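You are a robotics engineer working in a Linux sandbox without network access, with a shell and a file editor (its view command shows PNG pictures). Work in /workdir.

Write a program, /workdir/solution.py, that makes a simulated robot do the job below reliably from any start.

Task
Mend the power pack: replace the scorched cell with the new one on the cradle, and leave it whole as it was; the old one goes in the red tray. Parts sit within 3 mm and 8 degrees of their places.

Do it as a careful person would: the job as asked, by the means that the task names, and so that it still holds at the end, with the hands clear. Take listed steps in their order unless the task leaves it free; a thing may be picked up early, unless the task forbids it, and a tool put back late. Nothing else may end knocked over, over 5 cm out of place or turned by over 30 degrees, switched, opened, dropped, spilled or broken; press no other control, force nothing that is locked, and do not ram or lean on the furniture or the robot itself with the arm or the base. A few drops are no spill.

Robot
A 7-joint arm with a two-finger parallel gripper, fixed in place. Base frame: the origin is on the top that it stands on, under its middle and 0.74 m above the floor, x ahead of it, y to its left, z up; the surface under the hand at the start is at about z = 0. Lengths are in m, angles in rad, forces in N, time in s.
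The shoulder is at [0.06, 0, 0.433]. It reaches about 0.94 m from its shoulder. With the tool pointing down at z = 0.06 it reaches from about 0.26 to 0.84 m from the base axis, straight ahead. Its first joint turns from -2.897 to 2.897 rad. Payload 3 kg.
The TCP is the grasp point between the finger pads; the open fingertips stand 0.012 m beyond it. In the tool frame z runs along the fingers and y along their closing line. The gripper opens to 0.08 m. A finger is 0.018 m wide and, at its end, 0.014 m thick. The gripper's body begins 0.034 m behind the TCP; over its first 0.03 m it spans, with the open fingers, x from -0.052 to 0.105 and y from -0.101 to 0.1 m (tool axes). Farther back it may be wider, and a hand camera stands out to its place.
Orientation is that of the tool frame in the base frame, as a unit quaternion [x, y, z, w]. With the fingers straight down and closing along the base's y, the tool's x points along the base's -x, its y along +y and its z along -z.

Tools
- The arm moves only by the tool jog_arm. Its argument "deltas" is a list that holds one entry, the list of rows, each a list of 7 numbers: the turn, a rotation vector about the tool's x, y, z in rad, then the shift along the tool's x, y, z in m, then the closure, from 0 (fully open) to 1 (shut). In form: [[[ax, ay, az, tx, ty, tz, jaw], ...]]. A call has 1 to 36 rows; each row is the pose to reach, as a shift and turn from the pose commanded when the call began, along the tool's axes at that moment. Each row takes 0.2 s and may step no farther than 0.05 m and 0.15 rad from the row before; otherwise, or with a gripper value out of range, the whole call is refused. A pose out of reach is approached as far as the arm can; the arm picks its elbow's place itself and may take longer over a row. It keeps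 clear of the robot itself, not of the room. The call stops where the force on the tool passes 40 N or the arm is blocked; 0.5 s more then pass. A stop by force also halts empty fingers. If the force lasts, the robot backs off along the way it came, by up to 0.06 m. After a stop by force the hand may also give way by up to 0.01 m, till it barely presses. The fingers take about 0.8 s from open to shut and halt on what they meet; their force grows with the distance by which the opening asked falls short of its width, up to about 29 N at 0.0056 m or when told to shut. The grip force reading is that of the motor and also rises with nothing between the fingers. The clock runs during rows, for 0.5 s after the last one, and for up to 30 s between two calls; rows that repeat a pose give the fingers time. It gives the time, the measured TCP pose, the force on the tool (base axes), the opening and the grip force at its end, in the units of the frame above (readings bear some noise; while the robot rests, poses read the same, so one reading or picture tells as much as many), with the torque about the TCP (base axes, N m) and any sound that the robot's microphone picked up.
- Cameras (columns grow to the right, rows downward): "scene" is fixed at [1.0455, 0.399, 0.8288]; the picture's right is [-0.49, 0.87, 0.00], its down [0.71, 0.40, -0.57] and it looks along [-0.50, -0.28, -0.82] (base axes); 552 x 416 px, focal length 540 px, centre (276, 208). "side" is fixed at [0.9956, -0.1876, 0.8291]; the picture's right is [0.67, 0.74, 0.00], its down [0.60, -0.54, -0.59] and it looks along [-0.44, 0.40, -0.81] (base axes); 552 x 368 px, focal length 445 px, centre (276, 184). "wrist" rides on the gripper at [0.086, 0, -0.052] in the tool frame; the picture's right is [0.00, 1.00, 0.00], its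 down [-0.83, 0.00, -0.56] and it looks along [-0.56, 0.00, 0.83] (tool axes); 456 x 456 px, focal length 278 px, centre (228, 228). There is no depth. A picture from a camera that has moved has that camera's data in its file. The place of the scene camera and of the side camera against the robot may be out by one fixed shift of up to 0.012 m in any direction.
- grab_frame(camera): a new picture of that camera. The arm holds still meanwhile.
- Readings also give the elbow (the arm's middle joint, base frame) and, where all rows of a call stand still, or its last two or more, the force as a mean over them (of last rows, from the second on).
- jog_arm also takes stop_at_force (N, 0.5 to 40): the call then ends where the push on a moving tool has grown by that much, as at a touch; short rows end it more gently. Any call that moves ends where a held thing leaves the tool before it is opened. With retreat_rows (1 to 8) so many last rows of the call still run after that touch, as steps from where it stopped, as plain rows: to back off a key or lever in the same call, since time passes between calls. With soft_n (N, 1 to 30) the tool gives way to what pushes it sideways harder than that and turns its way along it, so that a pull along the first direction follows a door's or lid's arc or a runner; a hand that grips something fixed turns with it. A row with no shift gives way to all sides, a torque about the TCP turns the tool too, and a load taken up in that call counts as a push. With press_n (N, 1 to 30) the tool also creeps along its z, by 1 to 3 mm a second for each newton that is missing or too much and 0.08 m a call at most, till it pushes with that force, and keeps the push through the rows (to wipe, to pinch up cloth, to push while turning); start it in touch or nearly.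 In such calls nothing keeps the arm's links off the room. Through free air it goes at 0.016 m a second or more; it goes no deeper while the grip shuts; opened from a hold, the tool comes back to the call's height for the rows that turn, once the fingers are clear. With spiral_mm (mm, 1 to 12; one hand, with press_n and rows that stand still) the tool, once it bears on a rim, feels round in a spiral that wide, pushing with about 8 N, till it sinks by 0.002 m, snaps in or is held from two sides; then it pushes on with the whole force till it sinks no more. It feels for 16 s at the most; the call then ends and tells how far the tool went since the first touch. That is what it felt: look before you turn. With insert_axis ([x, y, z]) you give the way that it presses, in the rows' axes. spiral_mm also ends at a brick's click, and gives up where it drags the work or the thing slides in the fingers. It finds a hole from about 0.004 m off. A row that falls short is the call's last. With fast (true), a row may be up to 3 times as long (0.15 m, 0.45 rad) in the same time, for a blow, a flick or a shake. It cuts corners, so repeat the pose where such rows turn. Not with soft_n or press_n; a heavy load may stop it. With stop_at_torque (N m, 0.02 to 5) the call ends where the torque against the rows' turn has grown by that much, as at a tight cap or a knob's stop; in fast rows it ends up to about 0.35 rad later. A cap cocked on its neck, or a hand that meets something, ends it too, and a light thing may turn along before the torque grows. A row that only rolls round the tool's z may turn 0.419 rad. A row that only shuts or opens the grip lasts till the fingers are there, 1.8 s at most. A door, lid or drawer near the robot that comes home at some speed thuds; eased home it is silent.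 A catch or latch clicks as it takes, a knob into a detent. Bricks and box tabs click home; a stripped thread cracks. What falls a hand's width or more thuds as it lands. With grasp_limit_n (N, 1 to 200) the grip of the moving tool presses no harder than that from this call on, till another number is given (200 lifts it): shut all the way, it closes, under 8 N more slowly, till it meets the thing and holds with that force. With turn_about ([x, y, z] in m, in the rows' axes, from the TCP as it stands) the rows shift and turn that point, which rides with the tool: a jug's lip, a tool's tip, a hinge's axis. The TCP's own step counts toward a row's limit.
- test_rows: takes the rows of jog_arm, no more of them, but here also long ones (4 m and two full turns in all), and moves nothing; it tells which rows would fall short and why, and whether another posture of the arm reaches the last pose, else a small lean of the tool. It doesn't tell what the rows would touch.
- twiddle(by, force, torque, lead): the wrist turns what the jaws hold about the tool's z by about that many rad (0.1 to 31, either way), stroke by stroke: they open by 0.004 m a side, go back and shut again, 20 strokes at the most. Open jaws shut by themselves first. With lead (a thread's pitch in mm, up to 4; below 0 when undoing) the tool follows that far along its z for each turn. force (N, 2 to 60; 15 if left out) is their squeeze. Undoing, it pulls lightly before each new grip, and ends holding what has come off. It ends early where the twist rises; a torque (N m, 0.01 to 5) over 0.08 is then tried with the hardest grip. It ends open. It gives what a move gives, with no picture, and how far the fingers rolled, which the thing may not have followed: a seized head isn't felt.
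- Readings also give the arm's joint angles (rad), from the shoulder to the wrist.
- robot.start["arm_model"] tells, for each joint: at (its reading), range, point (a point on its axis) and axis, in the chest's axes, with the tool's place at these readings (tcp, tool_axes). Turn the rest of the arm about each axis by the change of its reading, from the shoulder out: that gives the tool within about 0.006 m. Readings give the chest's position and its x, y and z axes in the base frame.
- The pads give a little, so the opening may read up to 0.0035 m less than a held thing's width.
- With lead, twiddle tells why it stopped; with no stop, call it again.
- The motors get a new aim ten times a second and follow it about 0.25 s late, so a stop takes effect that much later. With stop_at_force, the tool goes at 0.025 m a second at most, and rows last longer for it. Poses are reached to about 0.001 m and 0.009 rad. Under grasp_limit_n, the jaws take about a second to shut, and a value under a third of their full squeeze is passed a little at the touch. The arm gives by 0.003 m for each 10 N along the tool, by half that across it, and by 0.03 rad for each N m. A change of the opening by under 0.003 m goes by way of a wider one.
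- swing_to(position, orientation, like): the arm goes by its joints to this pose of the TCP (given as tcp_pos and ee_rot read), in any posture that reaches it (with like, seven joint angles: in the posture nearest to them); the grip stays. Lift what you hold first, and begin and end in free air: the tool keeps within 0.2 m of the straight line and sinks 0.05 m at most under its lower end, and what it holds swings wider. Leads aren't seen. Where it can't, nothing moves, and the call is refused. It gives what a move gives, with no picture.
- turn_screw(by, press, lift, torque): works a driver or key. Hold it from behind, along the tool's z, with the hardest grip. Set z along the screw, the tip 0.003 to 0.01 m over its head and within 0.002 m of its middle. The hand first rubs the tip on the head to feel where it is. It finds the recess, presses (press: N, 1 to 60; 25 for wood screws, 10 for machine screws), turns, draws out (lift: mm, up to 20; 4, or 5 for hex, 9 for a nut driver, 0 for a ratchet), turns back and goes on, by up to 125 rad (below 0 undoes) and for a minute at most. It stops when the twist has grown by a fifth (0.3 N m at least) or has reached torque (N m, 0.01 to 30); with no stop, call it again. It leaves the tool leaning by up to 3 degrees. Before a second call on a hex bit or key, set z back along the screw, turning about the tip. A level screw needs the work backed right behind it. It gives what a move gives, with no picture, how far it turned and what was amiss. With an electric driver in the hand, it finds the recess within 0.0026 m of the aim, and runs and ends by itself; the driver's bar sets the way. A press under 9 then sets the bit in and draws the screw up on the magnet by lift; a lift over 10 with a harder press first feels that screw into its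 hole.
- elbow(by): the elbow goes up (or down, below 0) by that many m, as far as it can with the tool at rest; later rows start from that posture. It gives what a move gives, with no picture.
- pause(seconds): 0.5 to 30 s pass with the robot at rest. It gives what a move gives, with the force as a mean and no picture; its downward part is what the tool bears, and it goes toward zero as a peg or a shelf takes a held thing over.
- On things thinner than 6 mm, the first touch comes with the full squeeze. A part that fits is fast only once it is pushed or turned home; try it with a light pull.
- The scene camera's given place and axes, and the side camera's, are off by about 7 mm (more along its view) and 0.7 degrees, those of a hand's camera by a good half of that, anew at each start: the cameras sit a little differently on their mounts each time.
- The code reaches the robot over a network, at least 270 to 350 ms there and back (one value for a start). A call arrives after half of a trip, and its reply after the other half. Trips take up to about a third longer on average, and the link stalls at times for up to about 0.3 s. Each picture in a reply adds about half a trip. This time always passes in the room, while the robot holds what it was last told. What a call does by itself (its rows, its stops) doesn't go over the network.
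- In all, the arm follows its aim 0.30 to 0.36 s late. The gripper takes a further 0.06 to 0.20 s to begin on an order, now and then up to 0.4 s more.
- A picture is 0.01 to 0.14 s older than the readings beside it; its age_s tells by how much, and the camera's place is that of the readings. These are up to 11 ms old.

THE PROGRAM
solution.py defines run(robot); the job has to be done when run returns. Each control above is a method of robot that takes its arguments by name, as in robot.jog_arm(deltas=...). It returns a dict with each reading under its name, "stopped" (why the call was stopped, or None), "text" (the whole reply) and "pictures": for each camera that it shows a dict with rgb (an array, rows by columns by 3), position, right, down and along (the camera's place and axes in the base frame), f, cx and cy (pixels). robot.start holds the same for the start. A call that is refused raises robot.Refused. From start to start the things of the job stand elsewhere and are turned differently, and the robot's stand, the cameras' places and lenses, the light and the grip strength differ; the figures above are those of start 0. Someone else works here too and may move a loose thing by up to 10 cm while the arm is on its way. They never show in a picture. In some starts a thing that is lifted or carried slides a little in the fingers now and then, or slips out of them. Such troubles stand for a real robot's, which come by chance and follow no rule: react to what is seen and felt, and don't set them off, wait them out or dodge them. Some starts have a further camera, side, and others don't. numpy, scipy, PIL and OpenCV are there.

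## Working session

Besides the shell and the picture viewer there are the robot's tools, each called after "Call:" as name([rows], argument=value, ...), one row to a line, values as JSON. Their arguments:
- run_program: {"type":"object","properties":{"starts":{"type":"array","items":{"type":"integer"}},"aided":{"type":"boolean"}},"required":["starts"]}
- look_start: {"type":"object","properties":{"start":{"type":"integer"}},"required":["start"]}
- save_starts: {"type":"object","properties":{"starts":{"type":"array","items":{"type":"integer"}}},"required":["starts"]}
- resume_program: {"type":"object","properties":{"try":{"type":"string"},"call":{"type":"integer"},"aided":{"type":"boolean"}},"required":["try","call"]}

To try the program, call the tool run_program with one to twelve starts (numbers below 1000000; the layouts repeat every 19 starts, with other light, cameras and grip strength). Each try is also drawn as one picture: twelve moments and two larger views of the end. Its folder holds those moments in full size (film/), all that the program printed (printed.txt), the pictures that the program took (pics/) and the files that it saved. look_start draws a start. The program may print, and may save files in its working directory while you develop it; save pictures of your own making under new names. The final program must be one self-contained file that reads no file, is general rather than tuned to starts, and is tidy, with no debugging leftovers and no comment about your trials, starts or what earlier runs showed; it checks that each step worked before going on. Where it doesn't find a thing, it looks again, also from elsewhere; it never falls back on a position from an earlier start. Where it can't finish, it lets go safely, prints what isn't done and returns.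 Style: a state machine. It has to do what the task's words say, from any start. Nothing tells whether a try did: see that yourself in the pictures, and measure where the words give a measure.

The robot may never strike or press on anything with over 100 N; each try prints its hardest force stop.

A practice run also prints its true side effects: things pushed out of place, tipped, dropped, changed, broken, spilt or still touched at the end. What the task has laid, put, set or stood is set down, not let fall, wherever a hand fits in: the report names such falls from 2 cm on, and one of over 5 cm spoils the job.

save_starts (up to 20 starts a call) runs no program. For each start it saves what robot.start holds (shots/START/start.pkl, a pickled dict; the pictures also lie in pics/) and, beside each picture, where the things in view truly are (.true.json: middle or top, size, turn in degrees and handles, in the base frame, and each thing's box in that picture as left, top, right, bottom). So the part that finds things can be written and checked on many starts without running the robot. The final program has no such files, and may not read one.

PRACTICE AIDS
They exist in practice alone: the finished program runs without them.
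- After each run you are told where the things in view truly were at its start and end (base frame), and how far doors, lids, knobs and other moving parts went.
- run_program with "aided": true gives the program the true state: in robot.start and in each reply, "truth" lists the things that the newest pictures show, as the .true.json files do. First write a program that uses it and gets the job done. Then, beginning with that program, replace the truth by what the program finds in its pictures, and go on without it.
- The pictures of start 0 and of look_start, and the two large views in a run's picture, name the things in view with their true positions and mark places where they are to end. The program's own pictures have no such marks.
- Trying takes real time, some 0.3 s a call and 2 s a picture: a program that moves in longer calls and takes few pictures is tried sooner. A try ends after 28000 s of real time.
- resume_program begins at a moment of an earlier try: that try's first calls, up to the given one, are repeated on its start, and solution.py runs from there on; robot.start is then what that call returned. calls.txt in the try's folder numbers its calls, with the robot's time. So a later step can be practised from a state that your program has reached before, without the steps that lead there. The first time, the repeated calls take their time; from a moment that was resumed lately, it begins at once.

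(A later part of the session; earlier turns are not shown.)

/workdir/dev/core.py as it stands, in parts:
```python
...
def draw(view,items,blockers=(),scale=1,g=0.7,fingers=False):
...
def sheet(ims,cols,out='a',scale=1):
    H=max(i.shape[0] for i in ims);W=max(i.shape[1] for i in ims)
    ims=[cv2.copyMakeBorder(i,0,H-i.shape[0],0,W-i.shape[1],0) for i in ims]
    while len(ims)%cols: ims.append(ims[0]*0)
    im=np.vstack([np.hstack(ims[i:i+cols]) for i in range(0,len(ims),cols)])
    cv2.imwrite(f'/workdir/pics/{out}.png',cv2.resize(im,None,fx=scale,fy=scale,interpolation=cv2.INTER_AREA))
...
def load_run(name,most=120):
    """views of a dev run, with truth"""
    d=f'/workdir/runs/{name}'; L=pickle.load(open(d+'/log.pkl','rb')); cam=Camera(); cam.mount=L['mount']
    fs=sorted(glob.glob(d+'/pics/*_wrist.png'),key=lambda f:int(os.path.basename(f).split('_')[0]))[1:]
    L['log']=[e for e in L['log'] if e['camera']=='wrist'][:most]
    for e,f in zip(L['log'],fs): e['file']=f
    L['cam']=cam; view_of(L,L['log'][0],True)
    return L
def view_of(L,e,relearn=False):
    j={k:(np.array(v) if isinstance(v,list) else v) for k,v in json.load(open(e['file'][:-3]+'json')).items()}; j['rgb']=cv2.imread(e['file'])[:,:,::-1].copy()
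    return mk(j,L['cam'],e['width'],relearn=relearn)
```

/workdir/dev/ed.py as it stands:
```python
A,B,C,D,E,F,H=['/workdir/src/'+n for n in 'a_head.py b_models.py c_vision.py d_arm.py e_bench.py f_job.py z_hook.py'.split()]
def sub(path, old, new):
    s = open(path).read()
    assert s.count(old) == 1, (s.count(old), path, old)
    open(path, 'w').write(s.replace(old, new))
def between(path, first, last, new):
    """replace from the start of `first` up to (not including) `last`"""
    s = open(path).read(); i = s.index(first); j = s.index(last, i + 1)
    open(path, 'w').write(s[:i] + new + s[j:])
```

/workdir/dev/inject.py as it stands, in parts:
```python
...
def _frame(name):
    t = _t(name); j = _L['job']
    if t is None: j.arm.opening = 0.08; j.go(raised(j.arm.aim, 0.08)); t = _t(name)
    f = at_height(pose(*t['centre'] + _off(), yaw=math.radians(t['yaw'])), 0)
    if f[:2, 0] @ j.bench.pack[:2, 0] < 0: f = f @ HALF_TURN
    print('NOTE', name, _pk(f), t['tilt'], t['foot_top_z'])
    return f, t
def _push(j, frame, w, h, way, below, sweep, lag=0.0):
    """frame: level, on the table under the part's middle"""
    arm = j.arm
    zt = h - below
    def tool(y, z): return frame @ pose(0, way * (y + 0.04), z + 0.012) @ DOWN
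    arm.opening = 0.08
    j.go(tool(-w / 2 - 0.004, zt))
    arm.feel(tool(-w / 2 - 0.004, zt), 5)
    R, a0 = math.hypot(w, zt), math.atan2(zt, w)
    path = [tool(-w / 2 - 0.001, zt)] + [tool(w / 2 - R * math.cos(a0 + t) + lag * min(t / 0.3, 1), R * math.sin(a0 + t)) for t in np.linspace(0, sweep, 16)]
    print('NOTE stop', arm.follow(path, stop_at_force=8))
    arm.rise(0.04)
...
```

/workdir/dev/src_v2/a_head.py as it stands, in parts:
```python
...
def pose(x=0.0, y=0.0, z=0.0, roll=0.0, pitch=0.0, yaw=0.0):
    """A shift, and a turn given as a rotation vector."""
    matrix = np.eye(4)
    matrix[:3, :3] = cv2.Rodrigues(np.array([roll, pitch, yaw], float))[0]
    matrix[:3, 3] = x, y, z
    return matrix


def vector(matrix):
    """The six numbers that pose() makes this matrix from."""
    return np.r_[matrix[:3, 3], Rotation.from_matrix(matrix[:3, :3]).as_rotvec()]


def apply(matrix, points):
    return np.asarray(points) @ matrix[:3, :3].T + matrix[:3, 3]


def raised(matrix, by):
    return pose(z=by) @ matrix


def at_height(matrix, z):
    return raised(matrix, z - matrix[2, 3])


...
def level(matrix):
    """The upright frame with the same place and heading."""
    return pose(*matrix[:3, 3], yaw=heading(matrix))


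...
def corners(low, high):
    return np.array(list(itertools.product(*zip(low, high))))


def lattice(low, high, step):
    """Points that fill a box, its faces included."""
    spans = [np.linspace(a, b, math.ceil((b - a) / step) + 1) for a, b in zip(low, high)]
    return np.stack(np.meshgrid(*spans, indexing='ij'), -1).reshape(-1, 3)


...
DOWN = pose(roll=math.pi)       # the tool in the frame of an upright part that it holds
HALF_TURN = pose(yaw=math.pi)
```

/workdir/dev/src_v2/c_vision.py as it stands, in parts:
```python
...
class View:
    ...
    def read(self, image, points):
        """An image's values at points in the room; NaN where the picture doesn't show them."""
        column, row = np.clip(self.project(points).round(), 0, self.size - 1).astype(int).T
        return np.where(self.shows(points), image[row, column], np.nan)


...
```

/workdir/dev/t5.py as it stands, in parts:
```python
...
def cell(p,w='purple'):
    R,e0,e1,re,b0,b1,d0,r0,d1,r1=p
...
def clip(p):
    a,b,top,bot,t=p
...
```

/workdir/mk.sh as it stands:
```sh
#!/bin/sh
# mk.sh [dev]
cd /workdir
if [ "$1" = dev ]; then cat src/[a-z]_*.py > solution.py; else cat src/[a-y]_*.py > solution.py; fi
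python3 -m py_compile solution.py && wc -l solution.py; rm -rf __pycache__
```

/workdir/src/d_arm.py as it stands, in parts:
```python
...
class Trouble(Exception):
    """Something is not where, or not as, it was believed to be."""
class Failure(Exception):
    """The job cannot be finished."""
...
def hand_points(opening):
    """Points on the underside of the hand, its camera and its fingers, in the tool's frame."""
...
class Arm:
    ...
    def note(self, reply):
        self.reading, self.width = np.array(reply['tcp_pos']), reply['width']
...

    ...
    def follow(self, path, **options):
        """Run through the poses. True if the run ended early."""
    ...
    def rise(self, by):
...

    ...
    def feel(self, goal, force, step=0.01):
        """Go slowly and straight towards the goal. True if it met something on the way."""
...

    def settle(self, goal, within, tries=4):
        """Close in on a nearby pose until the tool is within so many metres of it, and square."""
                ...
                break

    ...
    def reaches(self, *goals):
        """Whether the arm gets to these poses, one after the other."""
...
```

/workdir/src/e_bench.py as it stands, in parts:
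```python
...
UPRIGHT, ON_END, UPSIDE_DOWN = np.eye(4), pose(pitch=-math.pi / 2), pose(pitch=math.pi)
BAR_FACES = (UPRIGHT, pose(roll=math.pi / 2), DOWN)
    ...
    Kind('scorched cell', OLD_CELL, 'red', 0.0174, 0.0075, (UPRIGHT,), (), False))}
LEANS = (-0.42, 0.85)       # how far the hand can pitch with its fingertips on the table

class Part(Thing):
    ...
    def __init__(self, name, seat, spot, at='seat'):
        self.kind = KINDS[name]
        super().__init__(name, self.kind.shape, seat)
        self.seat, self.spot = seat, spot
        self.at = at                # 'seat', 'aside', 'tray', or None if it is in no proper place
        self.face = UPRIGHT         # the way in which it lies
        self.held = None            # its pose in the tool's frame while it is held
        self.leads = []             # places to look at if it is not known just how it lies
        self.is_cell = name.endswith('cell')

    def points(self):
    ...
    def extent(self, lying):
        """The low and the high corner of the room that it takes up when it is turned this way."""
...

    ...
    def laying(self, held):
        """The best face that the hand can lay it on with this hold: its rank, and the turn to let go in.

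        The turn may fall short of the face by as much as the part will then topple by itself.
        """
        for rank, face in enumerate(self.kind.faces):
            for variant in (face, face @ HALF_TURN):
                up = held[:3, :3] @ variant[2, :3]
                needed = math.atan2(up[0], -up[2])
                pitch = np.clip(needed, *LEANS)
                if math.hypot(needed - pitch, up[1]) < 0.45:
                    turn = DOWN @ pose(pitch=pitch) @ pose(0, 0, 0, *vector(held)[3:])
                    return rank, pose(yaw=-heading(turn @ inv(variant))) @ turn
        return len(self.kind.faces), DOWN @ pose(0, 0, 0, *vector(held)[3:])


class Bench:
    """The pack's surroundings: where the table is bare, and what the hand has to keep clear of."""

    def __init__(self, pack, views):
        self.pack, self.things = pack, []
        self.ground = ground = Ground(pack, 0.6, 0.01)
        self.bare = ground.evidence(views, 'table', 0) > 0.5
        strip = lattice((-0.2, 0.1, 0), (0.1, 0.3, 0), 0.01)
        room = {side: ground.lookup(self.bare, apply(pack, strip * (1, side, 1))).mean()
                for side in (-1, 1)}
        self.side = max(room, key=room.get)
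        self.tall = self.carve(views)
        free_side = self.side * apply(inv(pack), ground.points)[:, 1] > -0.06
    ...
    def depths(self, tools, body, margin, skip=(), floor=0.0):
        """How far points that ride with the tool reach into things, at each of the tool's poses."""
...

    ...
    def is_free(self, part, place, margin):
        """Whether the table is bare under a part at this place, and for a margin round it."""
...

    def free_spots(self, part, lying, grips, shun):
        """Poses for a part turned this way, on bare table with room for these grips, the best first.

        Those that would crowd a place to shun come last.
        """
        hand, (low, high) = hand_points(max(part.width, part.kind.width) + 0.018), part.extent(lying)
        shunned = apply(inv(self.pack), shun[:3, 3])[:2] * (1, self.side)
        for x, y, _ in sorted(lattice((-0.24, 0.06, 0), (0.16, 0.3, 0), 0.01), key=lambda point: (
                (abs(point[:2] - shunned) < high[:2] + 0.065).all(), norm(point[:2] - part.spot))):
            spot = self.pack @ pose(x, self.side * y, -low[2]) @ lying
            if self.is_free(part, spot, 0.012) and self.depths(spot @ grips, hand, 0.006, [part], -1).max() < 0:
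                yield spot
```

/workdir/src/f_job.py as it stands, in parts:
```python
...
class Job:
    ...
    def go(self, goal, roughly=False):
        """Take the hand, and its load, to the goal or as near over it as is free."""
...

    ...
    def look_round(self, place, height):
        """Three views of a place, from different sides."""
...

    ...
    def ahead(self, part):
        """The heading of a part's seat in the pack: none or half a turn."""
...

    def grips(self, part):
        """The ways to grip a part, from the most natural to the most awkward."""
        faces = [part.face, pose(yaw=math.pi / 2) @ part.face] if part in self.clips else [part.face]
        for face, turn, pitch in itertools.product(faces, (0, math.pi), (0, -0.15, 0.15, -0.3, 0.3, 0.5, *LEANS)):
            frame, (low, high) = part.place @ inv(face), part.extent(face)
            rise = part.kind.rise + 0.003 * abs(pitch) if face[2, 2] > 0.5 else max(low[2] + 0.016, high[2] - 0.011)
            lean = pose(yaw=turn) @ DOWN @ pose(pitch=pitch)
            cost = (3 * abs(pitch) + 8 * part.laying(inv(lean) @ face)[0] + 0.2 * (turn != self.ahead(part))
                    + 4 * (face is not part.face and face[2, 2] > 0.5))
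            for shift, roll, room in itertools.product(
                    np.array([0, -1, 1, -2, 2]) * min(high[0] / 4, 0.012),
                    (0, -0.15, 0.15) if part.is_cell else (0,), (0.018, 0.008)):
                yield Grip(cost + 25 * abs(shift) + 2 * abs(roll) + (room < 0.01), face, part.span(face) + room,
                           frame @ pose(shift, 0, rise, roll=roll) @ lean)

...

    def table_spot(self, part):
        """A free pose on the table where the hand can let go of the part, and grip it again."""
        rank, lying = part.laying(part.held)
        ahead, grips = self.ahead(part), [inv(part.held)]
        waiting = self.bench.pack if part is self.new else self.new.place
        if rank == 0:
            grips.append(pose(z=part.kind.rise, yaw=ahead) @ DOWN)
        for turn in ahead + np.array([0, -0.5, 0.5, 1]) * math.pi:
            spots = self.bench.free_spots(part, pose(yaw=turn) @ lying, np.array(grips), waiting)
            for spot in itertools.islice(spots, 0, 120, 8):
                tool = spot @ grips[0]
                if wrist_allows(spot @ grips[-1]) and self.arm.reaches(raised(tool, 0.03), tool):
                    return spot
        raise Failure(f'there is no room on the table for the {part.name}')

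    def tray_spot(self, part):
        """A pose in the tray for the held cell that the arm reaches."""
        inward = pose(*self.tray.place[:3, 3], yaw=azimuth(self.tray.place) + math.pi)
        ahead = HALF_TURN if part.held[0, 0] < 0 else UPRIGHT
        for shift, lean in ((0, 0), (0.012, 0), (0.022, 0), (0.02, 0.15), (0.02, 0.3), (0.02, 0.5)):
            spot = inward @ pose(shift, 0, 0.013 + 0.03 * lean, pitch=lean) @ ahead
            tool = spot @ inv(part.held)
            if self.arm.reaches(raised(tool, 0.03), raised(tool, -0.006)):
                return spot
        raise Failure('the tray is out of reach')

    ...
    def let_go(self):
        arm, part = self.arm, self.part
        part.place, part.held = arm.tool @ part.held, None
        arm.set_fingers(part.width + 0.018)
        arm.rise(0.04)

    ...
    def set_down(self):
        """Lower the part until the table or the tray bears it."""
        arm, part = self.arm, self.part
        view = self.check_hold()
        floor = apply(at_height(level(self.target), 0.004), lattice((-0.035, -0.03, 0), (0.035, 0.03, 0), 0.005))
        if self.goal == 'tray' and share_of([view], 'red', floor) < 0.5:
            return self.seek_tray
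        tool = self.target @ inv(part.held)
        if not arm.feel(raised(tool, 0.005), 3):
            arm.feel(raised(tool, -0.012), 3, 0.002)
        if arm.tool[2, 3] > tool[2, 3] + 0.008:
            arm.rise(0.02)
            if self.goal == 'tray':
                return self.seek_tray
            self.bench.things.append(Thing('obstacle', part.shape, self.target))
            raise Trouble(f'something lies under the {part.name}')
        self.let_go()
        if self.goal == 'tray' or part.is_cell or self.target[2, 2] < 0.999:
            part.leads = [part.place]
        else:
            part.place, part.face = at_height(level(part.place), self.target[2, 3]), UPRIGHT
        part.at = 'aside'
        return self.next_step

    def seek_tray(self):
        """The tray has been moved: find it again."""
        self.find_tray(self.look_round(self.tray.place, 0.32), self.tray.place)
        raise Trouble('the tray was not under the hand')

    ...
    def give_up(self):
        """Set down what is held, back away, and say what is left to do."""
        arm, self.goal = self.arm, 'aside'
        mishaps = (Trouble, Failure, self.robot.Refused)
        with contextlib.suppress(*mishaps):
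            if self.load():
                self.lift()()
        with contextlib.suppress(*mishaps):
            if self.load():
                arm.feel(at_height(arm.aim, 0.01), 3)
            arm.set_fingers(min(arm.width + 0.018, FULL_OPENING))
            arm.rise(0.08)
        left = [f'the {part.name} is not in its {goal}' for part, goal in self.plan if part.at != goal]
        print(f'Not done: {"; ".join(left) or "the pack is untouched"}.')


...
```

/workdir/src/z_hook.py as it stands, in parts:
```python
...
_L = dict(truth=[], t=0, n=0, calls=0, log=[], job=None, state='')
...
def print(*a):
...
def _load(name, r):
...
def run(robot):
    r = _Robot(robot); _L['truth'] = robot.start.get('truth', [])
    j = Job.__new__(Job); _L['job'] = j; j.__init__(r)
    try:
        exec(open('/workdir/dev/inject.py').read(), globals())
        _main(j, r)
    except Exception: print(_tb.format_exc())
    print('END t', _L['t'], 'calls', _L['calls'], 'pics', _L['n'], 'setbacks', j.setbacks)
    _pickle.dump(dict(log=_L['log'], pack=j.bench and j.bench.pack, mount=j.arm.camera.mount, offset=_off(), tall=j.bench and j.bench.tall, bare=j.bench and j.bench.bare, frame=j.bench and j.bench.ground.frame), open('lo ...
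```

```bash
cd /workdir/dev && cat > t11.py <<'EOF'
from core import *
ims=[]
for r in (39,48,49,45,18,47):
    L=load_run(f'024_start{r}')
    for e in L['log'][-3:]:
        ims.append(draw(view_of(L,e),[],g=0.6))
ims=[np.vstack(ims[i:i+3]) for i in range(0,18,3)]
sheet(ims,6,scale=0.72)
EOF
python3 t11.py
```

```text
(no output)
```

View /workdir/pics/a.png

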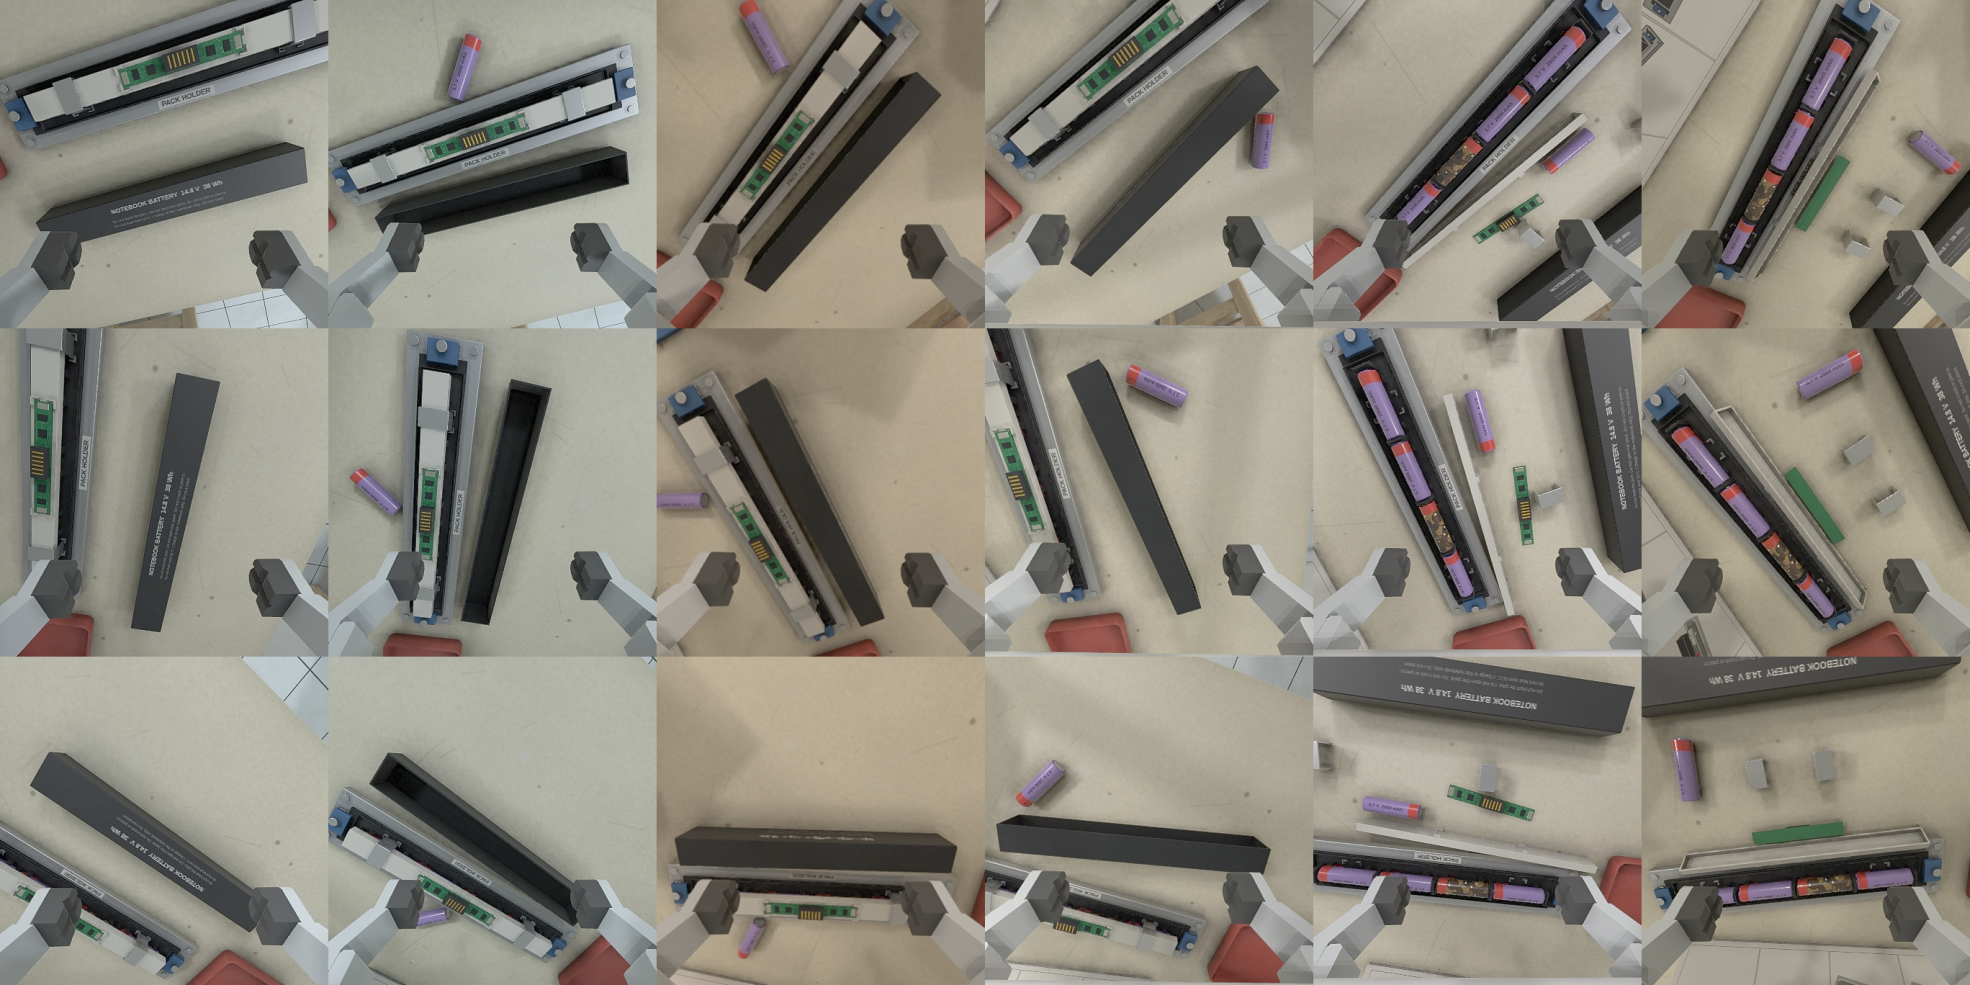

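```bash
cd /workdir/dev && python3 - <<'EOF'
from ed import *
sub(E, "for variant in (face, face @ HALF_TURN):", "for variant in (face, HALF_TURN @ face @ HALF_TURN):")
sub(E, "        self.is_cell = name.endswith('cell')\n", "        self.is_cell, self.is_bar = name.endswith('cell'), self.kind.faces is BAR_FACES\n")
sub(E, '''        return len(self.kind.faces), DOWN @ pose(0, 0, 0, *vector(held)[3:])
''', '''        return len(self.kind.faces), DOWN @ pose(0, 0, 0, *vector(held)[3:])

    def tipping(self, place):
        """How a fingertip on its upper left edge rolls a bar over: the tool's way, and the bar's new pose."""
        frame = at_height(level(place), 0)
        middle = np.vstack([corners(b.low, b.high) for b in self.shape.hull if b.low[0] < 0 < b.high[0]])
        _, edge, top = apply(inv(frame) @ place, middle).max(0)
        lap = 0.003 + 0.125 * top
        way = [(edge - lap + (top + 0.001) * math.sin(angle), top * math.cos(angle) + 0.002 * math.sin(angle))
               for angle in np.linspace(0, 1.3, 16)]
        way += [(way[-1][0] + clear, way[-1][1]) for clear in (0.003, 0.006, 0.01, 0.016)]
        hinge = frame @ pose(0, edge)
        return ([frame @ pose(0, y - self.kind.width / 2 - ROOM / 2, z + 0.012) @ DOWN for y, z in way],
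                hinge @ pose(roll=-math.pi / 2) @ inv(hinge) @ place)
''')
sub(E, "LEANS = (-0.42, 0.85) ", "ROOM = 0.018                # how much wider than a part the fingers open\nLEANS = (-0.42, 0.85) ")
between(E, "    def free_spots", "            spot = self.pack @ pose(x, self.side * y, -low[2]) @ lying", '''    def spots(self, part, lying, shun):
        """Poses on the free side for a part turned this way: the best first, those that crowd a place last."""
        low, high = part.extent(lying)
        shunned = apply(inv(self.pack), shun[:3, 3])[:2] * (1, self.side)
        for x, y, _ in sorted(lattice((-0.24, 0.06, 0), (0.16, 0.3, 0), 0.01), key=lambda point: (
                (abs(point[:2] - shunned) < high[:2] + 0.065).all(), norm(point[:2] - part.spot))):
''')
s=open(E).read(); i=s.index("            spot = self.pack @ pose(x, self.side * y, -low[2]) @ lying")
open(E,'w').write(s[:i]+"            yield self.pack @ pose(x, self.side * y, -low[2]) @ lying\n")
between(F, "    def table_spot", "    def tray_spot", '''    def has_room(self, part, spot):
        """Whether the hand can let go of its part at this spot, and then grip it again or tip it over."""
        places, tools = [spot], [spot @ inv(part.held)]
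        if spot[2, 2] > 0.5:
            tools.append(spot @ pose(z=part.kind.rise, yaw=self.ahead(part)) @ DOWN)
        elif part.is_bar:
            way, tipped = part.tipping(spot)
            places, tools = [spot, tipped], [*tools, way[0], way[-1]]
        hand = hand_points(max(part.width, part.kind.width) + ROOM)
        return (all(map(wrist_allows, tools)) and all(self.bench.is_free(part, place, 0.012) for place in places)
                and self.bench.depths(tools, hand, 0.006, [part], -1).max() < 0)

    def table_spot(self, part):
        """A free pose on the table for the held part that the arm reaches, away from the new cell."""
        lying, shun = part.laying(part.held)[1], self.bench.pack if part is self.new else self.new.place
        for turn in self.ahead(part) + np.array([0, -0.5, 0.5, 1]) * math.pi:
            spots = (spot for spot in self.bench.spots(part, pose(yaw=turn) @ lying, shun)
                     if self.has_room(part, spot))
            for spot in itertools.islice(spots, 0, 120, 8):
                tool = spot @ inv(part.held)
                if self.arm.reaches(raised(tool, 0.03), tool):
                    return spot
        raise Failure(f'there is no room on the table for the {part.name}')

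''')
sub(F, '''        self.let_go()
        if self.goal == 'tray' or part.is_cell''', '''        self.let_go()
        if part.is_bar and self.target[2, 2] < 0.5:
            part.place = at_height(part.place, self.target[2, 3])
            return self.tip
        if self.goal == 'tray' or part.is_cell''')
sub(F, '''    def seek_tray(self):''', '''    def tip(self):
        """Roll a bar that has fallen over on to its next face."""
        arm, part = self.arm, self.part
        way, tipped = part.tipping(part.place)
        arm.opening = part.kind.width + ROOM
        self.go(way[0])
        arm.feel(raised(way[0], 0.004), 6)
        arm.settle(raised(way[0], 0.004), 0.0005)
        arm.feel(raised(way[0], -0.002), 3, 0.001)
        depth = np.clip(way[0][2, 3] - arm.tool[2, 3] + 0.001, 0, 0.0025)
        arm.follow([raised(tool, -depth) for tool in way], stop_at_force=15)
        part.place, part.leads = tipped, [tipped]
        raise Trouble(f'the {part.name} had fallen over')

    def seek_tray(self):''')
for p in (E,F):
    s=open(p).read(); s=s.replace('part.width + 0.018','part.width + ROOM').replace('arm.width + 0.018','arm.width + ROOM').replace('(0.018, 0.008)','(ROOM, 0.008)'); open(p,'w').write(s)
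s=open('inject.py').read()
s=s[:s.index('def _push')]+'''def _cycle(j, p, N, n):
    for k in range(n):
        frame, t = _frame(N); j.part, j.goal = p, 'aside'; p.leads = []
        a = t['tilt']; face = UPRIGHT if a < 45 else DOWN if a > 135 else pose(roll=math.pi / 2 if _prev.get(N) == 'down' else -math.pi / 2)
        _prev[N] = 'down' if a > 135 else 'up'
        mid = (p.shape.low + p.shape.high) / 2
        p.face = face; p.place = raised(frame, sum(t['foot_top_z']) / 2) @ face @ pose(*-mid)
        if k == 0:
            st = j.grasp
            try:
                while st.__name__ != 'next_step': st = st()
            except Trouble as e: print('NOTE', e); j.arm.rise(0.04)
        else:
            try: j.tip()
            except Trouble as e: j.arm.rise(0.04)
        j.look_round(p.place, 0.15 + 0.6 * p.shape.high[0])
    frame, t = _frame(N)
_prev = {}
def _main(j, r):
    j = _load(f'/workdir/runs/024_start{_START}/job2.pkl', r); _L['job'] = j; j.arm.note(r.start)
    for p, _ in j.plan: p.is_bar = p.kind.faces is BAR_FACES
    _cycle(j, j.cover, 'battery cover', 3)
'''
open('inject.py','w').write(s)
EOF
cd .. && ./mk.sh dev
```

```text
1566 solution.py
```

Call:
resume_program(try="024_start48", call=47, aided=true)

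```text
start 48: the program ran to its end; ended at 214 s after 57 calls; force stops 0; side effects: none; picture: runs/032_start48/film.png
truly, at the start (base frame, m): cell middle [0.488, 0.064, 0.009], turned -130.0 degrees; battery cover middle [0.5, 0.135, 0.032], turned 180.0 degrees; scrap top [0.795, 0.135, 0.004], turned 180.0 degrees; leaflet middle [0.528, -0.182, 0.133], turned 178.0 degrees; cradle middle [0.22, 0.15, 0.008], turned 180.0 degrees; red tray middle [0.795, 0.135, 0.011], turned 180.0 degrees
truly, at the end (base frame, m): cell middle [0.606, 0.135, 0.024], turned 180.0 degrees; cell middle [0.488, 0.064, 0.009], turned -130.0 degrees; cell middle [0.465, 0.135, 0.024], turned 180.0 degrees; cell middle [0.393, 0.135, 0.024], turned 180.0 degrees; cell retainer middle [0.5, 0.135, 0.033], turned -180.0 degrees; protection board middle [0.5, 0.134, 0.041], turned 180.0 degrees; steel clip middle [0.606, 0.135, 0.027], turned 180.0 degrees; steel clip middle [0.393, 0.135, 0.027], turned 180.0 degrees; battery cover middle [0.519, 0.285, 0.017], turned -176.0 degrees; scorched cell middle [0.535, 0.135, 0.024], turned 180.0 degrees; scrap top [0.795, 0.135, 0.004], turned 180.0 degrees; red tray middle [0.795, 0.135, 0.011], turned 180.0 degrees
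0 NOTE battery cover (-2.3 -83.4 0.0 | 0 0 -70) 180 [0.0, 0.034]
136 NOTE the cover had fallen over
151 NOTE battery cover (-21.2 -180.4 0.0 | 0 0 0) 90 [0.0, 0.04]
183 NOTE battery cover (-20.2 -152.4 0.0 | 0 0 0) 0 [0.0, 0.034]
213 NOTE battery cover (-19.2 -150.4 0.0 | 0 0 70) 180 [0.0, 0.034]
213 END t 213.0 calls 57 pics 15 setbacks 0
```

```bash
cd /workdir; ls; wc -l src/*; cat mk.sh; cat dev/inject.py; cat dev/inj_base.py
```

```text
dev
lg.sh
mk.sh
pics
runs
shots
solution.py
src
start0
   82 src/a_head.py
  145 src/b_models.py
  253 src/c_vision.py
  177 src/d_arm.py
  196 src/e_bench.py
  594 src/f_job.py
  119 src/z_hook.py
 1566 total
#!/bin/sh
# mk.sh [dev]
cd /workdir
if [ "$1" = dev ]; then cat src/[a-z]_*.py > solution.py; else cat src/[a-y]_*.py > solution.py; fi
python3 -m py_compile solution.py && wc -l solution.py; rm -rf __pycache__
exec(open('/workdir/dev/inj_base.py').read(), globals())
def _t(name):
    for cam in ('scene', 'wrist'):
        c = [t for t in _L['job'].robot.grab_frame(camera=cam)['truth'] if t['name'] == name]
        if c: return c[0]
def _frame(name):
    t = _t(name); j = _L['job']
    if t is None: j.arm.opening = 0.08; j.go(raised(j.arm.aim, 0.08)); t = _t(name)
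    f = at_height(pose(*t['centre'] + _off(), yaw=math.radians(t['yaw'])), 0)
    if f[:2, 0] @ j.bench.pack[:2, 0] < 0: f = f @ HALF_TURN
    print('NOTE', name, _pk(f), t['tilt'], t['foot_top_z'])
    return f, t
def _cycle(j, p, N, n):
    for k in range(n):
        frame, t = _frame(N); j.part, j.goal = p, 'aside'; p.leads = []
        a = t['tilt']; face = UPRIGHT if a < 45 else DOWN if a > 135 else pose(roll=math.pi / 2 if _prev.get(N) == 'down' else -math.pi / 2)
        _prev[N] = 'down' if a > 135 else 'up'
        mid = (p.shape.low + p.shape.high) / 2
        p.face = face; p.place = raised(frame, sum(t['foot_top_z']) / 2) @ face @ pose(*-mid)
        if k == 0:
            st = j.grasp
            try:
                while st.__name__ != 'next_step': st = st()
            except Trouble as e: print('NOTE', e); j.arm.rise(0.04)
        else:
            try: j.tip()
            except Trouble as e: j.arm.rise(0.04)
        j.look_round(p.place, 0.15 + 0.6 * p.shape.high[0])
    frame, t = _frame(N)
_prev = {}
def _main(j, r):
    j = _load(f'/workdir/runs/024_start{_START}/job2.pkl', r); _L['job'] = j; j.arm.note(r.start)
    for p, _ in j.plan: p.is_bar = p.kind.faces is BAR_FACES
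    _cycle(j, j.cover, 'battery cover', 3)
def _main(j, r): j.run()
def _drop(j, x, y, z, roll=0, pitch=0, yaw=0):
    """let the held part fall from a pose over the table"""
    arm, b = j.arm, j.bench
    base = b.pack @ pose(x, b.side * y, z, yaw=yaw)
    j.go(base @ DOWN)
    goal = base @ pose(roll=roll) @ pose(pitch=pitch) @ DOWN
    arm.travel(line(arm.aim, goal), True)
    arm.set_fingers(0.075)
    arm.rise(0.04)
    arm.travel(line(arm.aim, raised(base, 0.04) @ DOWN), True)
    arm.set_fingers(0.0)
    j.part.held = inv(arm.tool) @ base
def _slip(j, share):
    """open the fingers at a share of the way"""
    arm, part = j.arm, j.part
    tool = (part.seat if j.goal == 'seat' else j.table_spot(part) if j.goal == 'aside' else j.tray_spot(part)) @ inv(part.held)
    path = j.bench.route(arm.aim, j.bench.cleared(tool, arm.opening, part), arm.opening, part)
    if share < 0:    # at a distance from the pack's axis
        k = int(np.argmin([abs(abs((inv(j.bench.pack) @ p)[1, 3]) + share) for p in path]))
    else: k = int(share * (len(path) - 1))
    arm.travel(path[:k + 1]); arm.set_fingers(part.width + 0.02); arm.rise(0.015); arm.set_fingers(0.0)
def _inject(plan):
    f = Job.carry
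    def carry(self):
        for e in plan:
            if (self.part.name, self.goal) == e[:2]:
                plan.remove(e); print('NOTE inject', e)
                (_drop if len(e) > 3 else _slip)(self, *e[2:])
                if _SAVE: _save(self, 'job.pkl'); print('NOTE saved at call', _L['calls'])
                if _SAVE == 'stop':
                    for v in self.look_round(self.arm.tool @ self.part.held, 0.2) if not setattr(self.part, 'place', self.arm.tool @ self.part.held) and False else (): pass
                    raise RuntimeError('stop')
                raise Trouble('the part left the fingers')
        return f(self)
    Job.carry = carry
_SAVE = None
```

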